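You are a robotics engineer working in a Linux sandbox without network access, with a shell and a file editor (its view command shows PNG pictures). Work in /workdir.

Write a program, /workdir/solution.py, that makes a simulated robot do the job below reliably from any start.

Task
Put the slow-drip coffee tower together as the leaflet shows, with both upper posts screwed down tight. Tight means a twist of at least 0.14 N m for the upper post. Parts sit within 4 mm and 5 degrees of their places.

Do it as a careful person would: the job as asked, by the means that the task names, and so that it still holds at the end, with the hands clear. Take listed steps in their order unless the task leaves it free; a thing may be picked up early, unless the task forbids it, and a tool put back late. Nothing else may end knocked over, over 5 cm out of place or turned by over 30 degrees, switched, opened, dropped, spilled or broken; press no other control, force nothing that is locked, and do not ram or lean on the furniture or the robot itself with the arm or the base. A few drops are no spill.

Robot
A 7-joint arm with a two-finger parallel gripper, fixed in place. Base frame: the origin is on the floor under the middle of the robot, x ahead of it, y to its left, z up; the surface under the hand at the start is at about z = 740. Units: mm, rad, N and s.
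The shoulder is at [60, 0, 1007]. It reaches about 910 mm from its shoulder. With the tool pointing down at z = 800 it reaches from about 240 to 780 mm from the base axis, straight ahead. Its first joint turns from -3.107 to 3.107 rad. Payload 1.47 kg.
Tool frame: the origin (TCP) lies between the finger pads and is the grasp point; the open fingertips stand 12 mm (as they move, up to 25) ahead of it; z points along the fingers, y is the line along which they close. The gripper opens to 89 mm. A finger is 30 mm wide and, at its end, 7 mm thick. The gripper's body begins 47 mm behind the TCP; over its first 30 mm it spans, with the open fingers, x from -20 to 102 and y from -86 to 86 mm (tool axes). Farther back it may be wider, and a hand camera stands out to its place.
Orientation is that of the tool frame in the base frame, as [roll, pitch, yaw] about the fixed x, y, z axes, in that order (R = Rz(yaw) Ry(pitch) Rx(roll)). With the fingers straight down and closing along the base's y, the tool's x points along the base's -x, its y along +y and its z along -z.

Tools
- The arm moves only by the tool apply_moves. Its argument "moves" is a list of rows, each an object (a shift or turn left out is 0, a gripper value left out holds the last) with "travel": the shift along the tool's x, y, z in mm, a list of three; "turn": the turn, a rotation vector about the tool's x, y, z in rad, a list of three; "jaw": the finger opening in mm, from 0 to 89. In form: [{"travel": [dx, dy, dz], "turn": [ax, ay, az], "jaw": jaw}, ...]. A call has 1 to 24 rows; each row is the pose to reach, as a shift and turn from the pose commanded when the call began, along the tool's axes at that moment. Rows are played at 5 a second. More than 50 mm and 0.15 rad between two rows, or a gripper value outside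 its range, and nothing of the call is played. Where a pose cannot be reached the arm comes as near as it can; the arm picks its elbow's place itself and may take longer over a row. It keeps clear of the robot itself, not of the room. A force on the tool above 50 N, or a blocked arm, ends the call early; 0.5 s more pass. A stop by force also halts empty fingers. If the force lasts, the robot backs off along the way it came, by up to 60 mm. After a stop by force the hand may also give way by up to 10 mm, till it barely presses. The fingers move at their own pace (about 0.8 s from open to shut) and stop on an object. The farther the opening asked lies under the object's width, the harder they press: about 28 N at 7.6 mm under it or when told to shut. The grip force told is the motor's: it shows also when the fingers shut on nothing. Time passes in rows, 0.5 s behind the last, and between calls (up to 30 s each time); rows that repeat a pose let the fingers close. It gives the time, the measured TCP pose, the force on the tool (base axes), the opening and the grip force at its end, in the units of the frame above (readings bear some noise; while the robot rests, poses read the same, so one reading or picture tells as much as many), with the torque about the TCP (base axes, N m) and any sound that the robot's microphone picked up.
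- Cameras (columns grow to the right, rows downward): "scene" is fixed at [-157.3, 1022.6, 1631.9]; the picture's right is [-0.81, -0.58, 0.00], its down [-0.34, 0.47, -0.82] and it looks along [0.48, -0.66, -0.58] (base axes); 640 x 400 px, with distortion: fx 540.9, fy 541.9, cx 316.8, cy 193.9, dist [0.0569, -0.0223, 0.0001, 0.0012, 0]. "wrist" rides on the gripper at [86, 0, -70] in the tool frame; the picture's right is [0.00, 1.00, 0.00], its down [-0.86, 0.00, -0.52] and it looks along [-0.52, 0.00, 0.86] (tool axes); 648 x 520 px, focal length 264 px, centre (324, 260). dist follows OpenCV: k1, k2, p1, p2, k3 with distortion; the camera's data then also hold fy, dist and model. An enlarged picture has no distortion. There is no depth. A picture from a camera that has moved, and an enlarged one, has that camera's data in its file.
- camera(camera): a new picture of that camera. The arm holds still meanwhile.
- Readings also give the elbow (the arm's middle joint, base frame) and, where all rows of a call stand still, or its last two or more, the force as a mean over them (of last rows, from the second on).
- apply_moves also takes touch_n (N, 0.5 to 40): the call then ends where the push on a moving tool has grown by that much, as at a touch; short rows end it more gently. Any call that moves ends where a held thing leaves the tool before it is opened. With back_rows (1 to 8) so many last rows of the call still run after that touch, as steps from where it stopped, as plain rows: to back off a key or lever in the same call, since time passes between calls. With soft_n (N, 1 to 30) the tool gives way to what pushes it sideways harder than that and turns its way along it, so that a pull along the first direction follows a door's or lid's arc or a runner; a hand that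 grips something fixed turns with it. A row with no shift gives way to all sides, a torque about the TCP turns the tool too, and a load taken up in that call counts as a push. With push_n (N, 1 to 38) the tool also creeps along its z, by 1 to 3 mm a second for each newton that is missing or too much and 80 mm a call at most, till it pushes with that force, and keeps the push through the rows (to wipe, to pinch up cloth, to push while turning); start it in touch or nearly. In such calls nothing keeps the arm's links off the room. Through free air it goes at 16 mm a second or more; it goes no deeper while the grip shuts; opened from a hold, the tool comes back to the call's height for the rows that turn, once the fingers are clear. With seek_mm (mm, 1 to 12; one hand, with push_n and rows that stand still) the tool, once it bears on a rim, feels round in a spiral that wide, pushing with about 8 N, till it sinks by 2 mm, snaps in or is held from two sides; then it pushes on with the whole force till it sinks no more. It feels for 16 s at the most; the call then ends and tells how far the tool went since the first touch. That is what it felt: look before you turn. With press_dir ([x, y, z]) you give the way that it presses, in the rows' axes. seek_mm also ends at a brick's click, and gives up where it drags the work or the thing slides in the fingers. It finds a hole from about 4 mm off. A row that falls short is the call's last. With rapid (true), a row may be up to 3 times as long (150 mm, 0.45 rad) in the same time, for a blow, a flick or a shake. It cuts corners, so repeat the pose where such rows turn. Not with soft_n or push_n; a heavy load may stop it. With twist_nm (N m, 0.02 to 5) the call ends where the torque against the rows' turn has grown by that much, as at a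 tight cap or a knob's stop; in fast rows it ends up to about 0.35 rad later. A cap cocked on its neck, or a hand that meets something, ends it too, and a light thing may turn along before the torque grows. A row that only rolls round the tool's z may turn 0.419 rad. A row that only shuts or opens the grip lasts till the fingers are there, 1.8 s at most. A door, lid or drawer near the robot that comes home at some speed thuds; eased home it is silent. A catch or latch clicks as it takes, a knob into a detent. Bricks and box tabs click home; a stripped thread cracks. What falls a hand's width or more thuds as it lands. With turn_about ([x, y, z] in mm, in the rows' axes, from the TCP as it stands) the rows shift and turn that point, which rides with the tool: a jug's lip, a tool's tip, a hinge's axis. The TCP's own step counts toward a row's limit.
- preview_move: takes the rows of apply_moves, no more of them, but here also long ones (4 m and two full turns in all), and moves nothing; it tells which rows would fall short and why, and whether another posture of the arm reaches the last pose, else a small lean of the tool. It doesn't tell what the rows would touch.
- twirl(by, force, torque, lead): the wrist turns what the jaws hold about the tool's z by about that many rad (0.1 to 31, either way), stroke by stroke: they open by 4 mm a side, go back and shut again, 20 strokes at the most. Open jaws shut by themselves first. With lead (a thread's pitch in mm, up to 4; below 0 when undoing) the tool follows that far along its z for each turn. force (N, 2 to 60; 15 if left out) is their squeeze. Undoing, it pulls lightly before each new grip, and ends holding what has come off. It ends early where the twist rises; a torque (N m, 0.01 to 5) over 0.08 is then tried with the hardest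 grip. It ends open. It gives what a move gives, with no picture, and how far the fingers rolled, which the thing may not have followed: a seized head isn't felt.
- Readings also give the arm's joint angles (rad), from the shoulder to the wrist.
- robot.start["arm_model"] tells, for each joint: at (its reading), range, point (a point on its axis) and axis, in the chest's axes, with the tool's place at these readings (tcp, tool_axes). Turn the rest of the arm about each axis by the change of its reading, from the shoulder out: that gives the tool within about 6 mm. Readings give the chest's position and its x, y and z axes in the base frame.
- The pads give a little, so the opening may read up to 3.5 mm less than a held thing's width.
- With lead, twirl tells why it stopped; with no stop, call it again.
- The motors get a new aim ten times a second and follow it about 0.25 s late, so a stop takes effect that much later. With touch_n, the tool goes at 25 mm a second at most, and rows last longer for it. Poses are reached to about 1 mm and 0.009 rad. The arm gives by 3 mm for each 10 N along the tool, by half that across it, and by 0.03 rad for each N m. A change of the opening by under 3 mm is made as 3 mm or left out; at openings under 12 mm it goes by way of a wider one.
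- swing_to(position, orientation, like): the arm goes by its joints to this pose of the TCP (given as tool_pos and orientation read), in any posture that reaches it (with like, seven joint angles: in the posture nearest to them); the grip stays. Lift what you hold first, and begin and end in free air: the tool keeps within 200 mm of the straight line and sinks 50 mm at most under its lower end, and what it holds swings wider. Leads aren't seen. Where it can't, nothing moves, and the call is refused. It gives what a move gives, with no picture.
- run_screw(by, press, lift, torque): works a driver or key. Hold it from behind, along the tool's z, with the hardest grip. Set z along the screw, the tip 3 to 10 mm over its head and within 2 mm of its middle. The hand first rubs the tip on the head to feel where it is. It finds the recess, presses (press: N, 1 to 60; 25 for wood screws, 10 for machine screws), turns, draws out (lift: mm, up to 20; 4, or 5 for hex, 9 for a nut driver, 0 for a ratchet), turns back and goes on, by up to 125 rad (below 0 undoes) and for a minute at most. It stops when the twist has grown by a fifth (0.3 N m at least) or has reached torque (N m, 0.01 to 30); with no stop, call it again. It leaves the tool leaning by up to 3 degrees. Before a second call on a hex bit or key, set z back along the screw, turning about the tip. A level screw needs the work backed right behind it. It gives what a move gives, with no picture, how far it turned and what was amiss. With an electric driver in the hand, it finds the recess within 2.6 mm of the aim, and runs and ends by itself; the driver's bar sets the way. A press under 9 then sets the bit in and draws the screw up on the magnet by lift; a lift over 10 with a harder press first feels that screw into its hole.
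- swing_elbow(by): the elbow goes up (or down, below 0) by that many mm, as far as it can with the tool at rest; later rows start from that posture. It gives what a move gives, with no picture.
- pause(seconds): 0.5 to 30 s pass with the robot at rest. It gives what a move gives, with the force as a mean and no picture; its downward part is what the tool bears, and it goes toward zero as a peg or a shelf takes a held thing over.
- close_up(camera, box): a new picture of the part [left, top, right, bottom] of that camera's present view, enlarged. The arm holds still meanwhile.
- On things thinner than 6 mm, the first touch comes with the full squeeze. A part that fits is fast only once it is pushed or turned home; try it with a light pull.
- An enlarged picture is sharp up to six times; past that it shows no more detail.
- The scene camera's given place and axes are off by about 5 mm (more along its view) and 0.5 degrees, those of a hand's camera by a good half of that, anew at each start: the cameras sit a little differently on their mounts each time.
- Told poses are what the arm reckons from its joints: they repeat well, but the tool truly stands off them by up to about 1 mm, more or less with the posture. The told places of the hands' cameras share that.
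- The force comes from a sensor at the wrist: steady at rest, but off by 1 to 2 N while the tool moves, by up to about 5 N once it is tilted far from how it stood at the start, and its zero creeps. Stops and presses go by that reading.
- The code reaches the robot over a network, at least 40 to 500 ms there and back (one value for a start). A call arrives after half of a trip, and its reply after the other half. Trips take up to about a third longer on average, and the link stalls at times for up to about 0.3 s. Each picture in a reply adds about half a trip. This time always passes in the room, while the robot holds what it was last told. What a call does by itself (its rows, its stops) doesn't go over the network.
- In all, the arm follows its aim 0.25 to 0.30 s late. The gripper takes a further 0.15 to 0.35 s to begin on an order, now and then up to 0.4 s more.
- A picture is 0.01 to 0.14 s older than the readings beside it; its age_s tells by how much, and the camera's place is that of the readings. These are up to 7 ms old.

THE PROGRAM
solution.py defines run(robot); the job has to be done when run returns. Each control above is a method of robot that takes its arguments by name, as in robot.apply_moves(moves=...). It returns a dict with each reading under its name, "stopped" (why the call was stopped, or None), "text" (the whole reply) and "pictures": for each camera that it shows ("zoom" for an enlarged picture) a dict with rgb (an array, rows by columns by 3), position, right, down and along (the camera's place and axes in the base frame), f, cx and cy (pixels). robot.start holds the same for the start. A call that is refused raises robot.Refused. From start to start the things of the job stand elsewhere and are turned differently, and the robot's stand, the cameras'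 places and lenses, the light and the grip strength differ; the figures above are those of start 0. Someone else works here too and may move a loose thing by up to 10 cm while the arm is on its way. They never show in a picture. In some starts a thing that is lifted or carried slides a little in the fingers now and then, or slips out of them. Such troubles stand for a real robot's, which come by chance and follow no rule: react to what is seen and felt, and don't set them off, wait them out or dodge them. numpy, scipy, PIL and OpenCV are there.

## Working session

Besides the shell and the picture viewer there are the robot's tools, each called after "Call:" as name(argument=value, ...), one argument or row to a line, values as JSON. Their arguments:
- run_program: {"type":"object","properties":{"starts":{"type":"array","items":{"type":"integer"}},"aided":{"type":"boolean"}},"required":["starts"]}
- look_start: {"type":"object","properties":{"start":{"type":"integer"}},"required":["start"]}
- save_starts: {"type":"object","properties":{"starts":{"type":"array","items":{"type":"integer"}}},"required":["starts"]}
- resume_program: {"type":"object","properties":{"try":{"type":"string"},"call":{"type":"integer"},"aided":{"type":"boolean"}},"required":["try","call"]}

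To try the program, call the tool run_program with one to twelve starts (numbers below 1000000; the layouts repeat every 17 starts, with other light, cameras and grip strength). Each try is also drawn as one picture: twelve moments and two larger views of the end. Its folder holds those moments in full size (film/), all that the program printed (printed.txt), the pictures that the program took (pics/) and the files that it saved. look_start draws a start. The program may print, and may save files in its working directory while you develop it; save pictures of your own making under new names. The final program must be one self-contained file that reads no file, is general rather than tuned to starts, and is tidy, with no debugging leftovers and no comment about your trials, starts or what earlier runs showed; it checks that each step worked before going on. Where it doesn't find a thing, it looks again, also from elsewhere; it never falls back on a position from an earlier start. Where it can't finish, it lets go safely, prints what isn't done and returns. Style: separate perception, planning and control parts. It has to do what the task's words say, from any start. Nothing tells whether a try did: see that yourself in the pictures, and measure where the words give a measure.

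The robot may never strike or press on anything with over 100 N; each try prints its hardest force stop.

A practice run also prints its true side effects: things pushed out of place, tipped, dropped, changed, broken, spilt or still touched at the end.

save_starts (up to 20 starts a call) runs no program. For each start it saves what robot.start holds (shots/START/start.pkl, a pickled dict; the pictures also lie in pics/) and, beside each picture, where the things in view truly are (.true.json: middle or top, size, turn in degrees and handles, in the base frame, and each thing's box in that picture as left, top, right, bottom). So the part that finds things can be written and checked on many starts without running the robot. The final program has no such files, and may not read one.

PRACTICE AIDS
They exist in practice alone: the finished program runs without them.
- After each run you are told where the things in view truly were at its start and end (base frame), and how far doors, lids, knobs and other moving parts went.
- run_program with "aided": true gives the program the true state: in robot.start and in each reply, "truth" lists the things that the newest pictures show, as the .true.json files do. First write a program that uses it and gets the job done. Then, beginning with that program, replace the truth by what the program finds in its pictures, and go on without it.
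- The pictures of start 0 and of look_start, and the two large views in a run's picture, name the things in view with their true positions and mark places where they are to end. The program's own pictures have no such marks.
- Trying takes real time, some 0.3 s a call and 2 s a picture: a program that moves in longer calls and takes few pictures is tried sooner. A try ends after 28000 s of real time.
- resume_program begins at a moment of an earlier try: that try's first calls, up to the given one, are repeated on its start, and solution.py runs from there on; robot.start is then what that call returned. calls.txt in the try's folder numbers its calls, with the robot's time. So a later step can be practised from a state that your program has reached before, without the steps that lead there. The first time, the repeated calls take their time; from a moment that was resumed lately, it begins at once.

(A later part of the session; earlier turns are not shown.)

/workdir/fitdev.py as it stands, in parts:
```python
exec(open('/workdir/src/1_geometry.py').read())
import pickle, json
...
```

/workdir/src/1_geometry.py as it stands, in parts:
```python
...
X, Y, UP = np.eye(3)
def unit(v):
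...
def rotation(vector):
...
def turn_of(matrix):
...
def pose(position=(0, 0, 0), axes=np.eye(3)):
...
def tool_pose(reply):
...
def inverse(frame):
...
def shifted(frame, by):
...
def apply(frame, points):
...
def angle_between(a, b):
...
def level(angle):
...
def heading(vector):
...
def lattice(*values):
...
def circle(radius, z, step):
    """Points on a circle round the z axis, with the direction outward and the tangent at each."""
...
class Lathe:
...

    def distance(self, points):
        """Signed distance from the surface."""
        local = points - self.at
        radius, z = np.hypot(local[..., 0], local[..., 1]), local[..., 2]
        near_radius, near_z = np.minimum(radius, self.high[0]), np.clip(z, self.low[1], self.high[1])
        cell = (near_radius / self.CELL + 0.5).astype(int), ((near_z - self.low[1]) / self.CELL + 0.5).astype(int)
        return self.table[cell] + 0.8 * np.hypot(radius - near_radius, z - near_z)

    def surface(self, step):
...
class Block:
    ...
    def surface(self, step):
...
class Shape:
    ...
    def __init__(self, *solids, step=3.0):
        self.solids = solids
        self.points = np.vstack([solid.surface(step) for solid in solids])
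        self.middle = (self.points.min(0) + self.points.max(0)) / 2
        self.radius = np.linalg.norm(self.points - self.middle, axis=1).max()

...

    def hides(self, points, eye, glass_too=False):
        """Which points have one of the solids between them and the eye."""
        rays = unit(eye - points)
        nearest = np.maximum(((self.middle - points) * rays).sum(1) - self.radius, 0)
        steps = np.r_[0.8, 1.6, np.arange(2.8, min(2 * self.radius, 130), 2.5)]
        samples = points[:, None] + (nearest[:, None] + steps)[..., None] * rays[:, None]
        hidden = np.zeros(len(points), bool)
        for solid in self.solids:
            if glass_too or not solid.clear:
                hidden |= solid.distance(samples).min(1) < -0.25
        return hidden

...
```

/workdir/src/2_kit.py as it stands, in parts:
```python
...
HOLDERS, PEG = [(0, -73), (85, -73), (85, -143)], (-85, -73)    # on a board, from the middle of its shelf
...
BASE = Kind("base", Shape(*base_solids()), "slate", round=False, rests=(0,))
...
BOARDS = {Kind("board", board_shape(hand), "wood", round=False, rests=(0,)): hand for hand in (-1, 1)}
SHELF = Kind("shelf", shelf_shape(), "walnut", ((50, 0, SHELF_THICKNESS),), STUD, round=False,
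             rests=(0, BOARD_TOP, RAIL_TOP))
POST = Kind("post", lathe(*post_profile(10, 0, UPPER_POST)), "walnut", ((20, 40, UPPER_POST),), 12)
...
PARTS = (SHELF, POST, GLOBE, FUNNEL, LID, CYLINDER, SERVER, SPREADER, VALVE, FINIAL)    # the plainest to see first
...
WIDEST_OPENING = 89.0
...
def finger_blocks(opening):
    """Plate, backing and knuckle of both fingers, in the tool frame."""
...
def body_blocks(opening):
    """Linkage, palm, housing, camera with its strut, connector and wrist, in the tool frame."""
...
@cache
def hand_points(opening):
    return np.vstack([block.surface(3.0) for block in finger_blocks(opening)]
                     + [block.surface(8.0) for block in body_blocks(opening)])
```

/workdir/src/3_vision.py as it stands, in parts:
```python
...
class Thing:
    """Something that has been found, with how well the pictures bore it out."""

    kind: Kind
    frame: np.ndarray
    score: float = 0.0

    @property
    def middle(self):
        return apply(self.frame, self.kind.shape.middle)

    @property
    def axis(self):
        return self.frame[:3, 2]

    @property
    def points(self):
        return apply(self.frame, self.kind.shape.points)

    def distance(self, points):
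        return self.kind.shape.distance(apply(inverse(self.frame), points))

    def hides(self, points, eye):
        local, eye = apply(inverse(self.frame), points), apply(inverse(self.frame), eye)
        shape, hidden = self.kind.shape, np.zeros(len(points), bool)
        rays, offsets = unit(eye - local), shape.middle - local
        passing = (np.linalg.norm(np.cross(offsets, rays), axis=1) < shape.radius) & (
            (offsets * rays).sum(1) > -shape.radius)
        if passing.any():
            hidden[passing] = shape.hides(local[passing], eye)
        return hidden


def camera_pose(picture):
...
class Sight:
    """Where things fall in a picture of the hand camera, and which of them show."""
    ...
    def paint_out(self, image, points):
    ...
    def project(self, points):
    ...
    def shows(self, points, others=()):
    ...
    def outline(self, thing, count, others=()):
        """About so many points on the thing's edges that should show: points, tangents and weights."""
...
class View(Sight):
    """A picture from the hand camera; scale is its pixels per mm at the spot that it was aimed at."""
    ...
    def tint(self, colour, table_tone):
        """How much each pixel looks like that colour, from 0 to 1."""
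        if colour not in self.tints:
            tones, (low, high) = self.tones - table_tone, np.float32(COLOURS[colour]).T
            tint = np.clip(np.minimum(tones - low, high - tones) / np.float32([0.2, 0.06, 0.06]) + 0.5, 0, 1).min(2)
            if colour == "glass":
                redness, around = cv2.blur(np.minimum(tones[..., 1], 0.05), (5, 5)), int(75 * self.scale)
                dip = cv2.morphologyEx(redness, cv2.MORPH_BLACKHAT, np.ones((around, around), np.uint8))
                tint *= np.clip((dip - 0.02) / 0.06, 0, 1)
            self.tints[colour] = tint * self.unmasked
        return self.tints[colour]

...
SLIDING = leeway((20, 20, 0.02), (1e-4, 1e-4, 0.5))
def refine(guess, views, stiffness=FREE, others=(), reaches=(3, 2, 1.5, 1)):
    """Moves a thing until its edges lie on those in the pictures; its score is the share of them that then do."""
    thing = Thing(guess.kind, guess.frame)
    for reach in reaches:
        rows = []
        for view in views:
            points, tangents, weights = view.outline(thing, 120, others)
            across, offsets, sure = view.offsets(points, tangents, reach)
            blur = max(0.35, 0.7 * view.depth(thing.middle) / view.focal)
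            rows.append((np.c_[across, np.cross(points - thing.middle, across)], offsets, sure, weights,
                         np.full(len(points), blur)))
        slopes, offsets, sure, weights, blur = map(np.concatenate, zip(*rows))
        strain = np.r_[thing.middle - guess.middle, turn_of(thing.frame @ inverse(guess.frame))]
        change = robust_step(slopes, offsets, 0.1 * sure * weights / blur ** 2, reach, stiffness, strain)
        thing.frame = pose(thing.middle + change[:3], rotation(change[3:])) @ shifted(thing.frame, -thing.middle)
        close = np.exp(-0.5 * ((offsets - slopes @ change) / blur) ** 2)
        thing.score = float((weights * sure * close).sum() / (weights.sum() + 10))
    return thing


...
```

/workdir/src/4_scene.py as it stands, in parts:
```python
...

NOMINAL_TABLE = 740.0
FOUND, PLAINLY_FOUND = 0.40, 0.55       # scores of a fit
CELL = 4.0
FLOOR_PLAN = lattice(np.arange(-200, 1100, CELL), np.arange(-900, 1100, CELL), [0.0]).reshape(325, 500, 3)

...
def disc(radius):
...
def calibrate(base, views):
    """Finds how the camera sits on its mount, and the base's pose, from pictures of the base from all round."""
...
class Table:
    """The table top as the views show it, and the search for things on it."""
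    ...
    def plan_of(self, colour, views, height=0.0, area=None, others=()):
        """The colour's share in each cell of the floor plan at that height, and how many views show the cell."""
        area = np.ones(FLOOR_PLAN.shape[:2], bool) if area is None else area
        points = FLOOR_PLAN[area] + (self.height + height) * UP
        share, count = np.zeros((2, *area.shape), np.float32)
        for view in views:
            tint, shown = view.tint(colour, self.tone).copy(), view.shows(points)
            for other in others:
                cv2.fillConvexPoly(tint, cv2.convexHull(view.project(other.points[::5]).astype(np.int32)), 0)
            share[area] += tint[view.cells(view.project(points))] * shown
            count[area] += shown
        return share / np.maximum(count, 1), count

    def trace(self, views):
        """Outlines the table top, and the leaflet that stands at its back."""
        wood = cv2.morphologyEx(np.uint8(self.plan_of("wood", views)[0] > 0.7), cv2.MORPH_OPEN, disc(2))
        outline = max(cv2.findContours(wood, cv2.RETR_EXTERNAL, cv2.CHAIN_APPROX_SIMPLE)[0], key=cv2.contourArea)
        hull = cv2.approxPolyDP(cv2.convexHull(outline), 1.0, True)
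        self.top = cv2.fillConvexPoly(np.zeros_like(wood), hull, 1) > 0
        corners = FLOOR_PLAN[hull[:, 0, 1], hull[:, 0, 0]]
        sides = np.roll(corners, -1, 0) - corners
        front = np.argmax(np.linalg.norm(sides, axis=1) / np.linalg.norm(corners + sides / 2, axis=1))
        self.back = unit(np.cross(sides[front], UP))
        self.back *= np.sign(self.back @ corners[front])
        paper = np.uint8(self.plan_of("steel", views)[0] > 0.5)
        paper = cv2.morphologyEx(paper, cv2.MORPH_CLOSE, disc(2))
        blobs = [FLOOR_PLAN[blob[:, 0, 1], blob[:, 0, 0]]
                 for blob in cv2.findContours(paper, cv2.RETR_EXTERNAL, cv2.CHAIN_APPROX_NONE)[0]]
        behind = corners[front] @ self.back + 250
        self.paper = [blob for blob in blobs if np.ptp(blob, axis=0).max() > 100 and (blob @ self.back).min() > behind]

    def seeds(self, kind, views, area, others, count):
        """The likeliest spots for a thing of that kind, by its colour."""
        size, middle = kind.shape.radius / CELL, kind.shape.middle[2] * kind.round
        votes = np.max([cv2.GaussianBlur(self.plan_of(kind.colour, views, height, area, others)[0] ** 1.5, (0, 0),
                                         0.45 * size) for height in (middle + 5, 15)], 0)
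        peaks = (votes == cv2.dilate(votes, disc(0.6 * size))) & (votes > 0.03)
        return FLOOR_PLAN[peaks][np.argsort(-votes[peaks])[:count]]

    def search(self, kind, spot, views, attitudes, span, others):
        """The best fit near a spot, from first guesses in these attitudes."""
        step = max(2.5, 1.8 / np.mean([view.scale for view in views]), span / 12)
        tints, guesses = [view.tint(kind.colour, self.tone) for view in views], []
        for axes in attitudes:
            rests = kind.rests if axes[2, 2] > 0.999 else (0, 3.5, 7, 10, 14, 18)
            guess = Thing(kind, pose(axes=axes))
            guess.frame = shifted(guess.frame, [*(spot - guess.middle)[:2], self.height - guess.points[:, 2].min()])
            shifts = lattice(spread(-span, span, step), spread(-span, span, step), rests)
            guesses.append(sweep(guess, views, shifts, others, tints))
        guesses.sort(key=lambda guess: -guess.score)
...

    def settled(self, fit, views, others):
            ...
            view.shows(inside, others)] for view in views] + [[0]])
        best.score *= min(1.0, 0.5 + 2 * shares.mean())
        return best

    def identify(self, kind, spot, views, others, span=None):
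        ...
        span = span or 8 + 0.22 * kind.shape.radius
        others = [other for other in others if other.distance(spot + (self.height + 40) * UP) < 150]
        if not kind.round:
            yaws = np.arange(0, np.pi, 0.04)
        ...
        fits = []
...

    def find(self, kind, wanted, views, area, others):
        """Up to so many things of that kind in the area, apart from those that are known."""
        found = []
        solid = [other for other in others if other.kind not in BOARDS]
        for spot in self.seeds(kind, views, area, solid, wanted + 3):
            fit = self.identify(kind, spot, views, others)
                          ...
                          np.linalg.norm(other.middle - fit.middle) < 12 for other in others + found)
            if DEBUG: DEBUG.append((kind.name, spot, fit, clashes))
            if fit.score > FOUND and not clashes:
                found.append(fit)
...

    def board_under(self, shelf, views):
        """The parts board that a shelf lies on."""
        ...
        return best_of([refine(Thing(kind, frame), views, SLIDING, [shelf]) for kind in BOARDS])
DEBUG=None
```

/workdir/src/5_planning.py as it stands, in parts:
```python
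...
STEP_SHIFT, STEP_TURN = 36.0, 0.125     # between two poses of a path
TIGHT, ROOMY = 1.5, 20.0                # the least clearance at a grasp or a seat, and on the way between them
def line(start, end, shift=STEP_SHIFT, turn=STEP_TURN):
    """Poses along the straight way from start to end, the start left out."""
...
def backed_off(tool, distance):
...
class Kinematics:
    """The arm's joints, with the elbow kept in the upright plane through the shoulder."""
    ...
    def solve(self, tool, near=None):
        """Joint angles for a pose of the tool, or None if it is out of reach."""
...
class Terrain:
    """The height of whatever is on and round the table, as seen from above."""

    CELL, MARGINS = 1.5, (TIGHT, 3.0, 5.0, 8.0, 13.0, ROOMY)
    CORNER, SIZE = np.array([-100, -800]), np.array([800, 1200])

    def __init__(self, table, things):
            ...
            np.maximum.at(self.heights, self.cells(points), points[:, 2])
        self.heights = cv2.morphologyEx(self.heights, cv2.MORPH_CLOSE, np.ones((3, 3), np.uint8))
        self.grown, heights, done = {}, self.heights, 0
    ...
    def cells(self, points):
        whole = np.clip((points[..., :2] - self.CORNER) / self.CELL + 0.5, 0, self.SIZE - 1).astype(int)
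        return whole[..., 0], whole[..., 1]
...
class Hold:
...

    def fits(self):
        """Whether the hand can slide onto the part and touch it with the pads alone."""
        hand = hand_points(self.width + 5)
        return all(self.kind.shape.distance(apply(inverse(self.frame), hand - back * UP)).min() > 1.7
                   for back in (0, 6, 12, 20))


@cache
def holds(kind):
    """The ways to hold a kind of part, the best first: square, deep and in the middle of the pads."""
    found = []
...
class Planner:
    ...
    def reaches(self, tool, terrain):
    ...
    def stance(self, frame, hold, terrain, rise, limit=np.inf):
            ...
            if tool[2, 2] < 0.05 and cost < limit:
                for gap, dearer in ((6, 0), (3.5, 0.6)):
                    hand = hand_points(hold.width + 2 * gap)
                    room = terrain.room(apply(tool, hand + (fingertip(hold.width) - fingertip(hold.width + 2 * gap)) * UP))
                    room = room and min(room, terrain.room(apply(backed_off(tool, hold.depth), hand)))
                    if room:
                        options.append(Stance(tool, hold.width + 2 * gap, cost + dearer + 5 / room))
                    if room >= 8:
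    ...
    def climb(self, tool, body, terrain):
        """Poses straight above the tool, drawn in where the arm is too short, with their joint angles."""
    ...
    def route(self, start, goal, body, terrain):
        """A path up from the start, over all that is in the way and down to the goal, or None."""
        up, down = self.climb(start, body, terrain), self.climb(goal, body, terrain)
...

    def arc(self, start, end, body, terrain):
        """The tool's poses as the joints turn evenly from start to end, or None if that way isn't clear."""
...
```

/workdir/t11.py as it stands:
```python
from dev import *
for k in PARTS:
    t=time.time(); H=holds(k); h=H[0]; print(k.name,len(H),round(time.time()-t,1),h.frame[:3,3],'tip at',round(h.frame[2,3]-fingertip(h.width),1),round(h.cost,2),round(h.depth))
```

```bash
cd /workdir && python3 - <<'EOF'
import re
s=open('src/2_kit.py').read()
s=s[:s.index("@cache\ndef hand_points")]+'''@cache
def hand_points(*openings):
    """Points on the hand, with its fingers at each of these openings."""
    return np.vstack([block.surface(3.0) for opening in openings for block in finger_blocks(opening)]
                     + [block.surface(8.0) for block in body_blocks(max(openings))])
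'''
open('src/2_kit.py','w').write(s)

s=open('src/3_vision.py').read()
s=s.replace('''            self.tints[colour] = tint * self.unmasked''','''            self.tints = {colour: tint * self.unmasked}''')
open('src/3_vision.py','w').write(s)

s=open('src/5_planning.py').read()
a=s.index('    CELL, MARGINS = 1.5'); b=s.index("        self.heights = cv2.morph")
s=s[:a]+'''    CELL, MARGINS = PLAN_CELL / 3, (TIGHT, 3.0, 5.0, 8.0, 13.0, ROOMY)

    def __init__(self, table, things):
        self.heights = np.kron(table.height + table.surroundings, np.ones((3, 3))).astype(np.float32)
        for points in (thing.points for thing in things):
            np.maximum.at(self.heights, self.cells(points), points[:, 2])
'''+s[b:]
s=s.replace("whole = np.clip((points[..., :2] - self.CORNER) / self.CELL + 0.5, 0, self.SIZE - 1).astype(int)",
"whole = ((points[..., :2] - FLOOR_PLAN[0, 0, :2]) / self.CELL + 1.5).astype(int)\n        whole = np.clip(whole, 0, np.array(self.heights.shape) - 1)")
a=s.index("    def fits(self):"); b=s.index("@cache\ndef holds")
s=s[:a]+'''    def fits(self):
        """Whether the hand can slide onto the part, and touches it with the pads alone even if a little off."""
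        def gap(opening, shift):
            return self.kind.shape.distance(apply(inverse(self.frame), hand_points(opening) + shift)).min()

        return (all(gap(self.width + 1.6, off * self.frame[:3, 2]) > 0.3 for off in (-2.2, 2.2))
                and all(gap(self.width + 6, -back * UP) > 1.7 for back in (0, 6, 12, 20)))


'''+s[b:]
a=s.index("                for gap, dearer in"); b=s.index("                    if room:\n")
s=s[:a]+'''                for gap, dearer in ((6, 0), (3.5, 0.6)):
                    hand = hand_points(hold.width, hold.width + 2 * gap)
                    room = terrain.room(apply(tool, hand[::9])) and terrain.room(apply(tool, hand))
                    room = room and min(room, terrain.room(apply(backed_off(tool, hold.depth), hand)))
'''+s[b:]
a=s.index('        """A path up from the start'); b=s.index("    def arc(self")
s=s[:a]+'''        """The way up from the start, over all that is in the way and down to the goal, or None.

        Its legs are the rise, the crossing, the fall, and the last stretch down, where room is short.
        """
        up, down = self.climb(start, body, terrain), self.climb(goal, body, terrain)
        clear = [next((k for k, (tool, _) in enumerate(ladder) if terrain.room(apply(tool, body)) >= ROOMY), None)
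                 for ladder in (up, down)]
        if None in clear:
            return None
        for height in np.arange(0, 400, 25) + min(up[clear[0]][0][2, 3], down[clear[1]][0][2, 3]):
            top = [max(first, sum(tool[2, 3] < height for tool, _ in ladder[:-1]))
                   for first, ladder in zip(clear, (up, down))]
            crossing = self.arc(up[top[0]][1], down[top[1]][1], body, terrain)
            if crossing:
                rise, fall = ([tool for tool, _ in ladder[:k + 1]] for ladder, k in zip((up, down), top))
                return rise[1:], crossing, fall[clear[1]:-1][::-1], fall[:clear[1]][::-1]
        return None

'''+s[b:]
s+='''
    def aimed(self, eye, target, mount):
        """The tool's pose that puts the camera at the eye, with the target in view ahead of the fingers."""
        outward = level(heading(eye - self.kinematics.shoulder))
        side, ray = np.cross(UP, outward), unit(target - eye)
        ray = unit(ray - 0.7 * (ray @ side) * side)
        across = unit(np.cross(ray, outward))
        axes = np.c_[np.cross(across, ray), across, ray] @ rotation(0.24 * Y)
        return pose(eye - axes @ mount[:3, 3], axes)

    def vantage(self, target, bearing, distance, mount, terrain, others):
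        """A pose for a slanting look at the target from about that bearing (0 is from beyond it), or None."""
        options, probes = [], target + np.vstack([circle(14, 0, 10)[0], 8 * UP])
        for turn, slant, farther in product(np.arange(-4, 5) * 0.35, (0.62, 0.4, 0.2), (0, 60, 130, 220)):
            away = level(heading(target - self.kinematics.shoulder) + bearing + turn)
            eye = target + (distance + farther) * (np.sin(slant) * away + np.cos(slant) * UP)
            options.append((abs(turn) + 3 * (0.62 - slant) + farther / 150, eye))
        best, least = None, np.inf
        for cost, eye in sorted(options, key=lambda option: option[0]):
            if cost < least:
                cost += 3 * np.mean(np.any([other.hides(probes, eye) for other in others], 0))
                tool = self.aimed(eye, target, mount)
                if cost < least and terrain.room(apply(tool, hand_points(WIDEST_OPENING))) >= ROOMY \\
                        and self.reaches(tool, terrain):
                    best, least = tool, cost
        return best

    def lookout(self, tool, hold, support, sight_from, terrain, others):
        """A pose near the seat, turned as for seating the held part, from which the camera sees its support."""
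        body, options = np.vstack([hand_points(hold.width), hold.points]), []
        asides = [np.zeros(3)] + [far * level(heading(tool[:3, 1]) + k * np.pi / 4) for far in (45, 90) for k in range(8)]
        for aside, rise in product(asides, (50, 90, 140)):
            candidate = shifted(tool, aside + (hold.kind.entry + rise) * UP)
            if terrain.room(apply(candidate, body)) >= ROOMY:
                held = Thing(hold.kind, candidate @ hold.frame)
                points, _, weights = sight_from(candidate).outline(support, 25, others)
                shown = weights[~held.hides(points, sight_from(candidate).eye, glass_too=True)].sum()
                options.append((shown * (1 - np.linalg.norm(aside) / 900 - rise / 900), candidate))
        options.sort(key=lambda option: -option[0])
        return next((candidate for _, candidate in options if self.reaches(candidate, terrain)), None)
'''
open('src/5_planning.py','w').write(s)

s=open('src/3_vision.py').read()
s=s.replace("def hides(self, points, eye):\n        local","def hides(self, points, eye, glass_too=False):\n        local").replace("shape.hides(local[passing], eye)","shape.hides(local[passing], eye, glass_too)")
open('src/3_vision.py','w').write(s)

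s=open('src/4_scene.py').read()
s=s.replace('''CELL = 4.0
FLOOR_PLAN = lattice(np.arange(-200, 1100, CELL), np.arange(-900, 1100, CELL), [0.0]).reshape(325, 500, 3)''','''PLAN_CELL = 4.5
FLOOR_PLAN = PLAN_CELL * lattice(np.arange(-20, 240), np.arange(-170, 220), [0.0]).reshape(260, 390, 3)''').replace("radius / CELL","radius / PLAN_CELL")
a=s.index('        paper = np.uint8('); b=s.index("    def seeds(")
s=s[:a]+'''        robot = np.int32([[np.argmin(np.abs(FLOOR_PLAN[0, :, 1])) + k, 0] for k in (-60, 60)])[:, None]
        free = cv2.fillConvexPoly(np.zeros_like(wood), cv2.convexHull(np.vstack([hull, robot])), 1)
        self.surroundings = NEIGHBOURS_HEIGHT * (1.0 - cv2.dilate(free, disc(2)))
        paper = cv2.morphologyEx(np.uint8(self.plan_of("steel", views)[0] > 0.5), cv2.MORPH_CLOSE, disc(2))
        depth, side = FLOOR_PLAN @ self.back, FLOOR_PLAN @ np.cross(UP, self.back)
        for blob in cv2.findContours(paper, cv2.RETR_EXTERNAL, cv2.CHAIN_APPROX_NONE)[0]:
            cells = blob[:, 0, 1], blob[:, 0, 0]
            if np.ptp(side[cells]) > 100 and depth[cells].min() > corners[front] @ self.back + 250:
                ramp = np.clip(LEAFLET_SLOPE * (depth - depth[cells].min() + 6), 0, LEAFLET_HEIGHT)
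                ramp *= (side > side[cells].min() - 15) & (side < side[cells].max() + 15)
                self.surroundings = np.maximum(self.surroundings, ramp)

'''+s[b:]
s=s.replace("NOMINAL_TABLE = 740.0\n","NOMINAL_TABLE = 740.0\nNEIGHBOURS_HEIGHT = 125.0               # furniture beside the table is taken to rise so far above it\nLEAFLET_SLOPE, LEAFLET_HEIGHT = 1.5, 260.0\n")
s=s.replace('''                cv2.fillConvexPoly(tint, cv2.convexHull(view.project(other.points[::5]).astype(np.int32)), 0)''','''                for piece in other.pieces:
                    view.paint_out(tint, piece)''')
s=s.replace('''        for view in views:
            tint, shown = view.tint(colour, self.tone).copy(), view.shows(points)''','''        for view in views:
            tint, shown = view.tint(colour, self.tone).copy(), view.shows(points)''')
a=s.index("    def seeds("); b=s.index("    def search(")
s=s[:a]+'''    def seeds(self, kind, views, area, others, count):
        """The likeliest spots for a thing of that kind, by its colour."""
        size = min(kind.shape.radius, 28 if kind.round else np.inf) / PLAN_CELL
        votes = np.zeros(area.shape, np.float32)
        for height in {kind.shape.middle[2] * kind.round + 5, 15}:
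            share, seen = self.plan_of(kind.colour, views, height, area, others)
            votes = np.maximum(votes, cv2.GaussianBlur(share ** 2 * np.minimum(seen / 2, 1), (0, 0), 0.45 * size))
        peaks = (votes == cv2.dilate(votes, disc(0.6 * size))) & (votes > 0.02)
        return list(FLOOR_PLAN[peaks][np.argsort(-votes[peaks])[:count]])

'''+s[b:]
s=s.replace('''        best.score *= min(1.0, 0.5 + 2 * shares.mean())''','''        best.score *= min(1.0, 0.4 + 2 * shares.mean())''')
s=s.replace('''        others = [other for other in others if other.distance(spot + (self.height + 40) * UP) < 150]
''','''        spot = np.r_[spot[:2], self.height + 20]
        others = [other for other in others if other.distance(spot) < 150]
        views = sorted(views, key=lambda view: np.linalg.norm(view.aim - spot) - 1e4 * view.shows(spot[None])[0])[:4]
''')
s=s.replace('''    def find(self, kind, wanted, views, area, others):
        """Up to so many things of that kind in the area, apart from those that are known."""
        found = []
        solid = [other for other in others if other.kind not in BOARDS]
        for spot in self.seeds(kind, views, area, solid, wanted + 3):''','''    def find(self, kind, wanted, views, others, hints=()):
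        """Up to so many things of that kind, apart from those that are known; the hints are tried first."""
        found = []
        solid = [other for other in others if other.kind not in BOARDS]
        for spot in [*hints, *self.seeds(kind, views, self.top, solid, 2 * wanted + 4)]:
            if any(np.linalg.norm((thing.middle - spot)[:2]) < thing.kind.shape.radius / 2 for thing in found):
                continue''')
s=s.replace("            if DEBUG: DEBUG.append((kind.name, spot, fit, clashes))\n","").replace("DEBUG=None\n","")
open('src/4_scene.py','w').write(s)

s=open('src/1_geometry.py').read()
s=s.replace("        self.points = np.vstack([solid.surface(step) for solid in solids])\n","        self.pieces = [solid.surface(step) for solid in solids]\n        self.points = np.vstack(self.pieces)\n")
open('src/1_geometry.py','w').write(s)
s=open('src/3_vision.py').read()
s=s.replace('''    def distance(self, points):
        return self.kind''','''    @property
    def pieces(self):
        return [apply(self.frame, piece[::3]) for piece in self.kind.shape.pieces]

    def distance(self, points):
        return self.kind''')
open('src/3_vision.py','w').write(s)
EOF
cat > src/6_control.py <<'EOF'


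# ======================================================================================
# Control
# ======================================================================================

class Trouble(Exception):
    """Something has not gone as planned."""


class Arm:
    """The robot's moves and the hand's readings."""

    def __init__(self, robot):
        self.robot = robot
        self.note(robot.start)

    def note(self, reply):
        self.tool, self.joints = tool_pose(reply), np.array(reply["joint angles"])
        self.opening, self.force = reply["opening"], np.array(reply["wrist_force"])
        return reply

    def play(self, poses, **options):
        """Plays the poses as rows; gives why they were stopped, if they were."""
        for first in range(0, len(poses), 24):
            steps = [inverse(self.tool) @ target for target in poses[first:first + 24]]
            rows = [{"travel": step[:3, 3].tolist(), "turn": turn_of(step).tolist()} for step in steps]
            stopped = self.note(self.robot.apply_moves(moves=rows, **options))["stopped"]
            if stopped:
                return stopped
        return None

    def off_by(self, target):
        """How far the hand is from a pose, at its worst within a finger's length."""
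        error = inverse(self.tool) @ target
        return np.linalg.norm(error[:3, 3]) + 60 * np.linalg.norm(turn_of(error))

    def follow(self, path):
        """Goes along a path through free air, easing in and out."""
        if not path:
            return
        fine = [tool for a, b in zip([self.tool] + path, path) for tool in line(a, b, STEP_SHIFT / 8, STEP_TURN / 8)]
        rows = [fine[k] for k in range(min(3, len(fine) - 1), len(fine) - 3, 8)] + fine[-3:-2] + fine[-1:]
        stopped = self.play(rows)
        if stopped or self.off_by(path[-1]) > 15:
            raise Trouble(f"a move fell short ({stopped})")

    def settle(self, target, within=0.45):
        """Makes the last small corrections to a pose."""
        for _ in range(3):
            if self.off_by(target) > within and self.play(line(self.tool, target, 8, 0.04)):
                raise Trouble("the hand met something")

    def feel(self, path, step=5.0, touch=6.0):
        """Goes slowly along a path; tells whether a touch stopped it."""
        rows = [tool for a, b in zip([self.tool] + path, path) for tool in line(a, b, step, 0.04)]
        return self.play(rows, touch_n=touch) is not None

    def jaw(self, opening):
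        self.note(self.robot.apply_moves(moves=[{"jaw": float(opening)}]))

    def swing(self, tool, joints):
        angles = Rotation.from_matrix(tool[:3, :3]).as_euler("xyz")
        self.note(self.robot.swing_to(position=tool[:3, 3].tolist(), orientation=angles.tolist(), like=joints.tolist()))

    def raise_elbow(self):
        if abs(self.joints[2]) > 0.5:
            self.note(self.robot.swing_elbow(by=200.0))

    def twirl(self, **arguments):
        return self.note(self.robot.twirl(**arguments))


class Camera:
    """The hand camera."""

    def __init__(self, robot, arm):
        self.robot, self.arm, self.correction = robot, arm, np.eye(4)
        picture = robot.start["pictures"]["wrist"]
        self.mount = inverse(arm.tool) @ camera_pose(picture)
        self.focal, self.centre = picture["f"], np.array([picture["cx"], picture["cy"]])
        self.size = np.array(picture["rgb"].shape[1::-1])

    def sight_from(self, tool):
        return Sight(tool @ self.mount @ self.correction, self.focal, self.centre, self.size, tool, self.arm.opening)

    def whole(self, aim):
        picture = self.robot.camera(camera="wrist")["pictures"]["wrist"]
        return View(picture, self.mount, self.correction, self.arm.opening, aim)

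    def close_up(self, points, border):
        """An enlarged picture of these points and so many mm round them."""
        sight, aim = self.sight_from(self.arm.tool), points.mean(0)
        pixels, border = sight.project(points), border * self.focal / max(sight.depth(aim), 30)
        low, high = (np.clip(corner, 0, self.size) for corner in (pixels.min(0) - border, pixels.max(0) + border))
        extent = self.size * np.clip(((high - low) / self.size).max(), 0.2, 1)
        corner = np.clip((low + high - extent) / 2, 0, self.size - extent)
        picture = self.robot.close_up(camera="wrist", box=[*corner.tolist(), *(corner + extent).tolist()])
        return View(picture["pictures"]["zoom"], self.mount, self.correction, self.arm.opening, aim)
EOF
cat > src/7_job.py <<'EOF'


# ======================================================================================
# The job
# ======================================================================================

class Job:
    def __init__(self, robot):
        self.arm = Arm(robot)
        self.camera, self.kinematics = Camera(robot, self.arm), Kinematics(robot.start)
        self.planner = Planner(self.kinematics)
        self.table, self.base, self.hold = None, None, None
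        self.boards, self.loose, self.placed = [], [], {}

    # ---- what is where

    def things(self, *but):
        return [thing for thing in (self.base, *self.boards, *self.loose, *self.placed.values())
                if thing is not None and thing not in but]

    def near(self, thing, *but):
        return [other for other in self.things(thing, *but) if other.distance(thing.middle) < 130 + thing.kind.shape.radius]

    def terrain(self, *but):
        return Terrain(self.table, self.things(*but))

    def go(self, goal):
        """Takes the hand, with what it holds, over everything in the way to a pose."""
        body = hand_points(round(self.arm.opening))
        if self.hold:
            body = np.vstack([body, self.hold.points])
        route = self.planner.route(self.arm.tool, goal, body, self.terrain())
        if route is None:
            raise Trouble("there is no clear way for the hand")
        rise, crossing, fall, last = route
        self.arm.follow(rise)
        self.arm.follow(crossing)
        self.arm.raise_elbow()
        self.arm.follow(fall)
        if last and self.arm.feel(last):
            raise Trouble("the hand met something on its way down")

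    def look_round(self, points, bearings, distance, border, *but):
        """Pictures of these points from several sides."""
        views, target = [], (points.min(0) + points.max(0)) / 2
        others = [other for other in self.things(*but) if 0 < other.distance(target) < 200]
        if (self.arm.tool[:3, 3] - target) @ np.cross(UP, target) < 0:
            bearings = bearings[::-1]
        for bearing in bearings:
            tool = self.planner.vantage(target, bearing, distance, self.camera.mount, self.terrain(), others)
            if tool is not None:
                self.go(tool)
                views.append(self.camera.close_up(points, border))
        return views

    def overview(self, headings):
        """Whole pictures from high above."""
        views = []
        for angle in np.radians(headings):
            spot = self.kinematics.shoulder * [1, 1, 0] + NOMINAL_TABLE * UP
            target = spot + 540 * level(angle)
            tool = self.planner.aimed(spot + 440 * level(angle) + 540 * UP, target, self.camera.mount)
            if views:
                self.arm.follow([tool])
            else:
                self.arm.swing(tool, self.kinematics.solve(tool))
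            views.append(self.camera.whole(target))
        return views

    def get_bearings(self):
        """Finds the table, the base and the boards, and calibrates the camera on the base."""
        wide = self.overview((-25, 0, 25, 50, 75))
        self.table = Table(wide)
        self.base = self.table.find(BASE, 1, wide, [])[0]
        views = []
        outward = heading(self.base.middle)
        for spin in (-2.2, -0.75, 0.75, 2.2):
            axes = rotation((outward + spin) * UP) @ rotation(np.pi * X)
            self.go(pose(self.base.frame[:3, 3] + 235 * UP, axes))
            views.append(self.camera.close_up(self.base.points, 12))
        views += self.look_round(self.base.points, (1.5, np.pi, -1.5), 270, 12)
        self.base, self.camera.correction = calibrate(self.base, views + wide)
        self.table.height = self.base.frame[2, 3]
        self.table.trace(wide)
        shelves = self.table.find(SHELF, 2, wide, [self.base])
        self.boards = [self.table.board_under(shelf, wide) for shelf in shelves]
        self.boards.sort(key=lambda board: heading(board.middle))
        self.loose = shelves

    def survey(self):
        """Looks over the whole work area and finds every part that is still to be placed."""
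        views = []
        for zone in (self.boards[0], self.base, self.boards[-1]):
            area = circle(215, self.table.height + 15, 50)[0] + zone.middle * [1, 1, 0] - 15 * self.table.back
            views += self.look_round(area, (1.15, 2.45, -2.45, -1.15), 440, 0, *self.things())
        self.identify_all(views)

    def identify_all(self, views):
        self.boards = [refine(board, views, SLIDING, self.near(board)) for board in self.boards]
        known, self.loose = self.loose, []
        for kind in PARTS:
            wanted = 2 - sum(step.kind is kind for step in self.placed)
            hints = [thing.middle for thing in known if thing.kind is kind]
            if kind is POST and not hints:
                hints = [apply(board.frame, np.array([BOARDS[board.kind] * PEG[0], PEG[1], 0])) for board in self.boards]
            if wanted:
                self.loose += self.table.find(kind, wanted, views, self.things(), hints)


def run(robot):
    job = Job(robot)
    job.get_bearings()
    job.survey()
EOF
cat > debug.py <<'EOF'


# ---- development hooks
import pickle, time, traceback, os
np.set_printoptions(precision=2, suppress=True, linewidth=170)
LOG = open("log.txt", "w"); SHOTS = []; JOB = []
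def log(*a):
    print(f"[{JOB[0].arm.time if JOB else 0:.0f} {time.process_time():.0f}]", *a, file=LOG, flush=True)
def wrap(cls, name):
    def deco(f):
        orig = getattr(cls, name)
        setattr(cls, name, lambda *a, **k: f(orig, *a, **k))
    return deco
@wrap(Job, "__init__")
def _(orig, self, robot):
    orig(self, robot); JOB.append(self)
@wrap(Arm, "note")
def _(orig, self, reply):
    self.time = reply["time_s"]; self.reply = reply
    if reply["stopped"] or "hear" in reply["text"] or "sound" in reply: log("  stop:", reply["stopped"], reply["wrist_force"], reply.get("sound"))
    return orig(self, reply)
@wrap(View, "__init__")
def _(orig, self, picture, mount, correction, opening, aim):
    orig(self, picture, mount, correction, opening, aim); self.number = len(SHOTS)
    SHOTS.append({**{k: v for k, v in picture.items() if k != "rgb"}, "mount": mount, "opening": opening, "aim": aim, "q": JOB[0].arm.joints})
@wrap(Arm, "raise_elbow")
def _(orig, self):
    q, t, t0 = self.joints, self.tool, self.time; orig(self)
    if self.time > t0: log("  elbow", q, self.joints, round(self.off_by(t), 1), round(self.time - t0, 1))
def brief(t): return f"{t.kind.name} {t.middle.round(1)} tilt {np.degrees(angle_between(t.axis, UP)):.1f} score {t.score:.2f}"
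def pack(t): return (t.kind.name, BOARDS.get(t.kind, 0), t.frame, t.score)
def dump(name):
    j = JOB[0]
    pickle.dump(dict(shots=SHOTS, correction=j.camera.correction, table=j.table.__dict__, base=pack(j.base), boards=[pack(t) for t in j.boards], loose=[pack(t) for t in j.loose],
                     placed=[(s.kind.name, s.along, s.height, pack(t)) for s, t in j.placed.items()], start={k: v for k, v in j.arm.robot.start.items() if k != "pictures"}), open(name, "wb"))
@wrap(Job, "identify_all")
def _(orig, self, views):
    orig(self, views); log("survey", [v.number for v in views], "base", self.base.frame[:3, 3], "mount", self.camera.correction[:3, 3])
    for t in self.things(): log("   ", brief(t))
    if not os.path.exists("survey.pkl"): dump("survey.pkl")
_run = run
def run(robot):
    try: _run(robot)
    except Exception: log(traceback.format_exc()); print(traceback.format_exc()[-300:])
    finally: dump("end.pkl"); log("end")
EOF
cat > build.py <<'EOF'
import glob,sys
s=''.join(open(f).read() for f in sorted(glob.glob('/workdir/src/[0-9]_*.py')))
for extra in sys.argv[1:]: s+=open(extra).read()
open('/workdir/solution.py','w').write(s); print(len(s.splitlines()),'lines')
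EOF
python3 build.py debug.py && python3 t11.py
```

```text
1333 lines
shelf 364 1.7 [-0.    0.   18.62] tip at -4.0 0.83 20
post 821 2.3 [-0.    0.   66.99] tip at 42.0 0.58 72
globe 417 1.1 [-0.   0.  47.8] tip at 26.0 1.3 50
funnel 356 0.9 [-0.    0.   24.61] tip at 3.0 1.27 23
lid 7 0.2 [-0.    0.   40.98] tip at 16.0 1.56 20
cylinder 803 3.5 [-0.    0.   47.44] tip at 24.0 0.58 52
server 683 1.9 [-0.    0.   40.97] tip at 19.0 0.58 34
spreader 101 0.4 [-0.    0.   32.92] tip at 8.0 0.88 26
valve 402 0.9 [-0.   0.  38.9] tip at 14.0 0.88 28
finial 398 0.9 [-0.    0.   20.99] tip at -4.0 1.0 37
```

Call:
run_program(
  starts=[0,6],
)

```text
start 0: the program ran to its end; ended at 107 s after 58 calls; force stops 0; side effects: none; picture: runs/010_start0/film.png
truly, at the start (base frame, mm): tower base middle [522.0, 74.0, 793.0], turned -152.0 degrees; drip server middle [369.0, 248.0, 772.0], turned 34.0 degrees; server funnel middle [365.0, 435.0, 759.0], turned -154.0 degrees; grounds cylinder middle [537.0, 350.0, 786.0], turned -90.0 degrees; drip spreader middle [518.0, 515.0, 753.0], turned -4.0 degrees; drip valve middle [444.0, 293.0, 767.0], turned 88.0 degrees; water globe middle [537.0, 265.0, 790.0], turned -90.0 degrees; globe lid middle [467.0, 350.0, 764.0], turned -90.0 degrees; post finial middle [416.0, 524.0, 752.0], turned 2.0 degrees; tower shelf middle [610.0, 350.0, 762.0], turned -90.0 degrees; drip server middle [370.0, -129.0, 772.0], turned 178.0 degrees; server funnel middle [396.0, -221.0, 759.0], turned 73.0 degrees; grounds cylinder middle [497.0, -412.0, 774.0], turned -32.0 degrees; drip spreader middle [414.0, -403.0, 753.0], turned -67.0 degrees; drip valve middle [428.0, -83.0, 757.0], turned -33.0 degrees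; water globe middle [499.0, -94.0, 766.0], turned 63.0 degrees
truly, at the end (base frame, mm): tower base middle [522.0, 74.0, 793.0], turned -152.0 degrees; drip server middle [369.0, 248.0, 772.0], turned 34.0 degrees; server funnel middle [365.0, 435.0, 759.0], turned -154.0 degrees; grounds cylinder middle [537.0, 350.0, 786.0], turned -90.0 degrees; drip spreader middle [518.0, 515.0, 753.0], turned -4.0 degrees; drip valve middle [444.0, 293.0, 767.0], turned 88.0 degrees; water globe middle [537.0, 265.0, 790.0], turned -90.0 degrees; globe lid middle [467.0, 350.0, 764.0], turned -90.0 degrees; post finial middle [416.0, 524.0, 752.0], turned 2.0 degrees; tower shelf middle [610.0, 350.0, 762.0], turned -90.0 degrees; drip server middle [370.0, -129.0, 772.0], turned 178.0 degrees; server funnel middle [396.0, -221.0, 759.0], turned 73.0 degrees; grounds cylinder middle [497.0, -412.0, 774.0], turned -32.0 degrees; drip spreader middle [414.0, -403.0, 753.0], turned -67.0 degrees; drip valve middle [428.0, -83.0, 757.0], turned -33.0 degrees; water globe middle [499.0, -94.0, 766.0], turned 63.0 degrees

start 6: the program ran to its end; ended at 112 s after 54 calls; force stops 0; side effects: none; picture: runs/010_start6/film.png
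truly, at the start (base frame, mm): tower base middle [455.0, 458.0, 793.0], turned 43.0 degrees; drip server middle [199.0, 504.0, 772.0], turned -45.0 degrees; server funnel middle [139.0, 564.0, 759.0], turned -45.0 degrees; grounds cylinder middle [238.0, 663.0, 786.0], turned -45.0 degrees; drip spreader middle [119.0, 647.0, 763.0], turned -146.0 degrees; drip valve middle [130.0, 465.0, 757.0], turned -96.0 degrees; water globe middle [396.0, 520.0, 766.0], turned -171.0 degrees; globe lid middle [189.0, 613.0, 764.0], turned -45.0 degrees; post finial middle [24.0, 664.0, 752.0], turned -65.0 degrees; tower shelf middle [290.0, 714.0, 762.0], turned -45.0 degrees; drip server middle [503.0, 200.0, 772.0], turned -45.0 degrees; server funnel middle [643.0, 92.0, 759.0], turned 16.0 degrees; grounds cylinder middle [662.0, 239.0, 786.0], turned -45.0 degrees; drip spreader middle [735.0, 65.0, 753.0], turned 33.0 degrees; drip valve middle [469.0, 265.0, 757.0], turned -22.0 degrees; water globe middle [602.0, 299.0, 790.0], turned -45.0 degrees
truly, at the end (base frame, mm): tower base middle [455.0, 458.0, 793.0], turned 43.0 degrees; drip server middle [199.0, 504.0, 772.0], turned -45.0 degrees; server funnel middle [139.0, 564.0, 759.0], turned -45.0 degrees; grounds cylinder middle [238.0, 663.0, 786.0], turned -45.0 degrees; drip spreader middle [119.0, 647.0, 763.0], turned -146.0 degrees; drip valve middle [130.0, 465.0, 757.0], turned -96.0 degrees; water globe middle [396.0, 520.0, 766.0], turned -171.0 degrees; globe lid middle [189.0, 613.0, 764.0], turned -45.0 degrees; post finial middle [24.0, 664.0, 752.0], turned -65.0 degrees; tower shelf middle [290.0, 714.0, 762.0], turned -45.0 degrees; drip server middle [503.0, 200.0, 772.0], turned -45.0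 degrees; server funnel middle [643.0, 92.0, 759.0], turned 16.0 degrees; grounds cylinder middle [662.0, 239.0, 786.0], turned -45.0 degrees; drip spreader middle [735.0, 65.0, 753.0], turned 33.0 degrees; drip valve middle [469.0, 265.0, 757.0], turned -22.0 degrees; water globe middle [602.0, 299.0, 790.0], turned -45.0 degrees
```

```bash
cd /workdir && cat runs/010_start0/log.txt runs/010_start6/log.txt; ls runs/010_start0 runs/010_start0/pics | head -30; head -12 runs/010_start0/calls.txt | cut -c1-200
```

```text
[26 6]   elbow [-0.76 -0.02  0.92  2.03  0.02  1.11  2.2 ] [-0.76 -0.02  0.92  2.03  0.02  1.11  2.2 ] 0.5 0.9
[30 6]   elbow [-0.7  -0.01  0.85  2.02  0.01  1.13  0.76] [-0.7  -0.01  0.85  2.02  0.01  1.13  0.76] 0.3 0.9
[35 6]   elbow [-0.64 -0.01  0.8   2.02  0.01  1.13 -0.74] [-0.64 -0.01  0.8   2.02  0.01  1.13 -0.74] 0.2 0.9
[40 6]   elbow [-0.59 -0.01  0.74  2.03  0.    1.12 -2.18] [-0.59 -0.01  0.74  2.03  0.    1.12 -2.18] 0.1 0.9
[46 6]   elbow [-0.63 -0.3   1.09  2.25  0.09  1.04 -0.07] [-0.47 -0.24  0.96  2.26  0.    1.03 -0.01] 0.4 1.0
[49 7]   elbow [-0.08 -0.68  0.67  2.83  0.38  0.53 -0.28] [ 0.13 -0.61  0.42  2.84  0.06  0.5  -0.05] 0.6 1.2
[75 14]   elbow [-0.55  0.56 -0.66  1.07  0.42  1.86 -0.22] [-0.69  0.51 -0.41  1.08  0.31  1.83 -0.15] 0.7 1.1
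[92 15]   elbow [ 0.15  0.37  0.6   1.32 -0.31  1.77  0.19] [ 0.15  0.37  0.6   1.32 -0.31  1.77  0.19] 0.6 0.8
[103 16]   elbow [ 0.36 -1.08  0.7   2.75  0.76  0.84 -0.63] [ 0.88 -0.86  0.25  2.81  0.06  0.64 -0.11] 0.6 1.5
[107 76] survey [12, 13, 14, 15, 16, 17, 18, 19, 20, 21, 22, 23] base [522.01  73.84 739.64] mount [-2.48  0.25 -2.38]
[107 76]     base [522.   73.8 792.9] tilt 0.0 score 0.61
[107 76]     board [ 501.7 -250.3  753.6] tilt 0.0 score 0.54
[107 76]     board [501.  350.3 753.6] tilt 0.0 score 0.42
[107 76]     shelf [ 609.9 -250.4  761.6] tilt 0.0 score 0.81
[107 76]     shelf [610.3 349.9 761.6] tilt 0.0 score 0.78
[107 76]     post [ 536.9 -335.3  802.6] tilt 0.0 score 0.76
[107 76]     post [537.  434.8 802.6] tilt 0.0 score 0.76
[107 76]     globe [537.  264.9 789.6] tilt 0.0 score 0.68
[107 76]     globe [499.1 -94.1 766.1] tilt 84.0 score 0.68
[107 76]     funnel [ 395.7 -221.3  759.2] tilt 0.3 score 0.82
[107 76]     funnel [365.1 435.  758.6] tilt 0.0 score 0.81
[107 76]     lid [ 466.8 -250.3  763.6] tilt 0.0 score 0.77
[107 76]     lid [467.1 349.9 763.6] tilt 0.0 score 0.77
[107 76]     cylinder [537.1 349.9 785.6] tilt 0.0 score 0.65
[107 76]     cylinder [ 496.9 -412.2  774.3] tilt 0.2 score 0.64
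[107 76]     server [368.9 248.1 772.1] tilt 0.0 score 0.60
[107 76]     server [ 369.8 -129.2  772.1] tilt 0.0 score 0.59
[107 76]     spreader [ 413.8 -403.2  752.6] tilt 0.0 score 0.66
[107 76]     spreader [518.4 514.8 752.6] tilt 0.0 score 0.59
[107 76]     valve [427.7 -83.1 756.6] tilt 0.0 score 0.68
[107 76]     valve [444.  293.2 766.6] tilt 0.0 score 0.64
[107 76]     finial [416.  523.9 752.1] tilt 0.0 score 0.66
[107 76]     finial [ 554.2 -398.9  749.1] tilt 91.9 score 0.65
[107 76] end
[26 5]   elbow [ 0.27  0.61  0.84  1.4  -0.45  1.33  2.53] [ 0.6   0.48  0.35  1.41 -0.17  1.27  2.37] 0.7 1.5
[32 6]   elbow [ 0.45  0.52  0.56  1.41 -0.28  1.29  0.98] [ 0.61  0.48  0.34  1.41 -0.16  1.27  0.92] 0.4 1.4
[37 6]   elbow [ 0.44  0.52  0.56  1.41 -0.28  1.29 -0.52] [ 0.67  0.48  0.25  1.41 -0.12  1.27 -0.61] 0.4 1.4
[77 14]   elbow [ 0.42  0.55 -0.8   1.2   0.55  1.64 -0.27] [ 0.31  0.51 -0.62  1.21  0.45  1.61 -0.22] 1.0 1.2
[107 16]   elbow [ 1.02 -0.59  0.68  2.6   0.45  0.46 -0.38] [ 1.39 -0.49  0.3   2.62 -0.02  0.41 -0.04] 0.6 1.5
[112 280] survey [12, 13, 14, 15, 16, 17, 18, 19, 20, 21, 22, 23] base [455.31 458.5  737.69] mount [ 0.89 -2.05 -6.32]
[112 280]     base [455.3 458.5 790.9] tilt 0.0 score 0.58
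[112 280]     board [637.6 213.  751.7] tilt 0.0 score 0.39
[112 280]     board [212.8 638.  751.7] tilt 0.0 score 0.41
[112 280]     shelf [289.6 714.3 760.6] tilt 0.0 score 0.67
[112 280]     post [722.5 179.6 800.7] tilt 0.0 score 0.64
[112 280]     post [177.4 723.3 800.7] tilt 0.0 score 0.63
[112 280]     globe [602.2 299.4 788.9] tilt 0.5 score 0.61
[112 280]     globe [396.1 520.  764.4] tilt 80.3 score 0.54
[112 280]     funnel [138.9 564.1 757.5] tilt 0.2 score 0.68
[112 280]     funnel [643.5  92.8 758. ] tilt 0.5 score 0.59
[112 280]     lid [188.4 613.8 761.7] tilt 0.0 score 0.63
[112 280]     lid [613.4 189.9 761.7] tilt 0.0 score 0.56
[112 280]     cylinder [237.8 663.  784.4] tilt 0.5 score 0.57
[112 280]     cylinder [662.4 239.3 784.8] tilt 0.3 score 0.52
[112 280]     server [199.1 504.1 770.2] tilt 0.0 score 0.56
[112 280]     server [503.7 200.6 770.2] tilt 0.0 score 0.50
[112 280]     spreader [119.3 647.6 760.7] tilt 0.0 score 0.57
[112 280]     spreader [735.4  66.1 750.7] tilt 0.0 score 0.51
[112 280]     valve [129.6 466.  754.7] tilt 0.0 score 0.57
[112 280]     valve [469.2 265.  755.5] tilt 6.2 score 0.53
[112 280]     finial [ 24.1 664.  750.2] tilt 0.0 score 0.59
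[112 280]     finial [688.6  23.7 750.3] tilt 4.0 score 0.54
[112 280] end
runs/010_start0:
calls.txt
end.pkl
film
film.png
log.txt
pics
printed.txt
solution.py
survey.pkl

runs/010_start0/pics:
000_scene.json
000_scene.png
000_wrist.json
000_wrist.png
002_wrist.json
002_wrist.png
005_wrist.json
005_wrist.png
007_wrist.json
007_wrist.png
009_wrist.json
009_wrist.png
012_wrist.json
012_wrist.png
017_zoom.json
017_zoom.png
021_zoom.json
021_zoom.png
1 3.6 s swing_to
2 3.6 s camera
3 5.5 s apply_moves
4 5.6 s camera
5 7.6 s apply_moves
6 7.6 s camera
7 9.5 s apply_moves
8 9.6 s camera
9 11.4 s apply_moves
10 11.5 s camera
11 21.6 s apply_moves
12 24.8 s apply_moves
```

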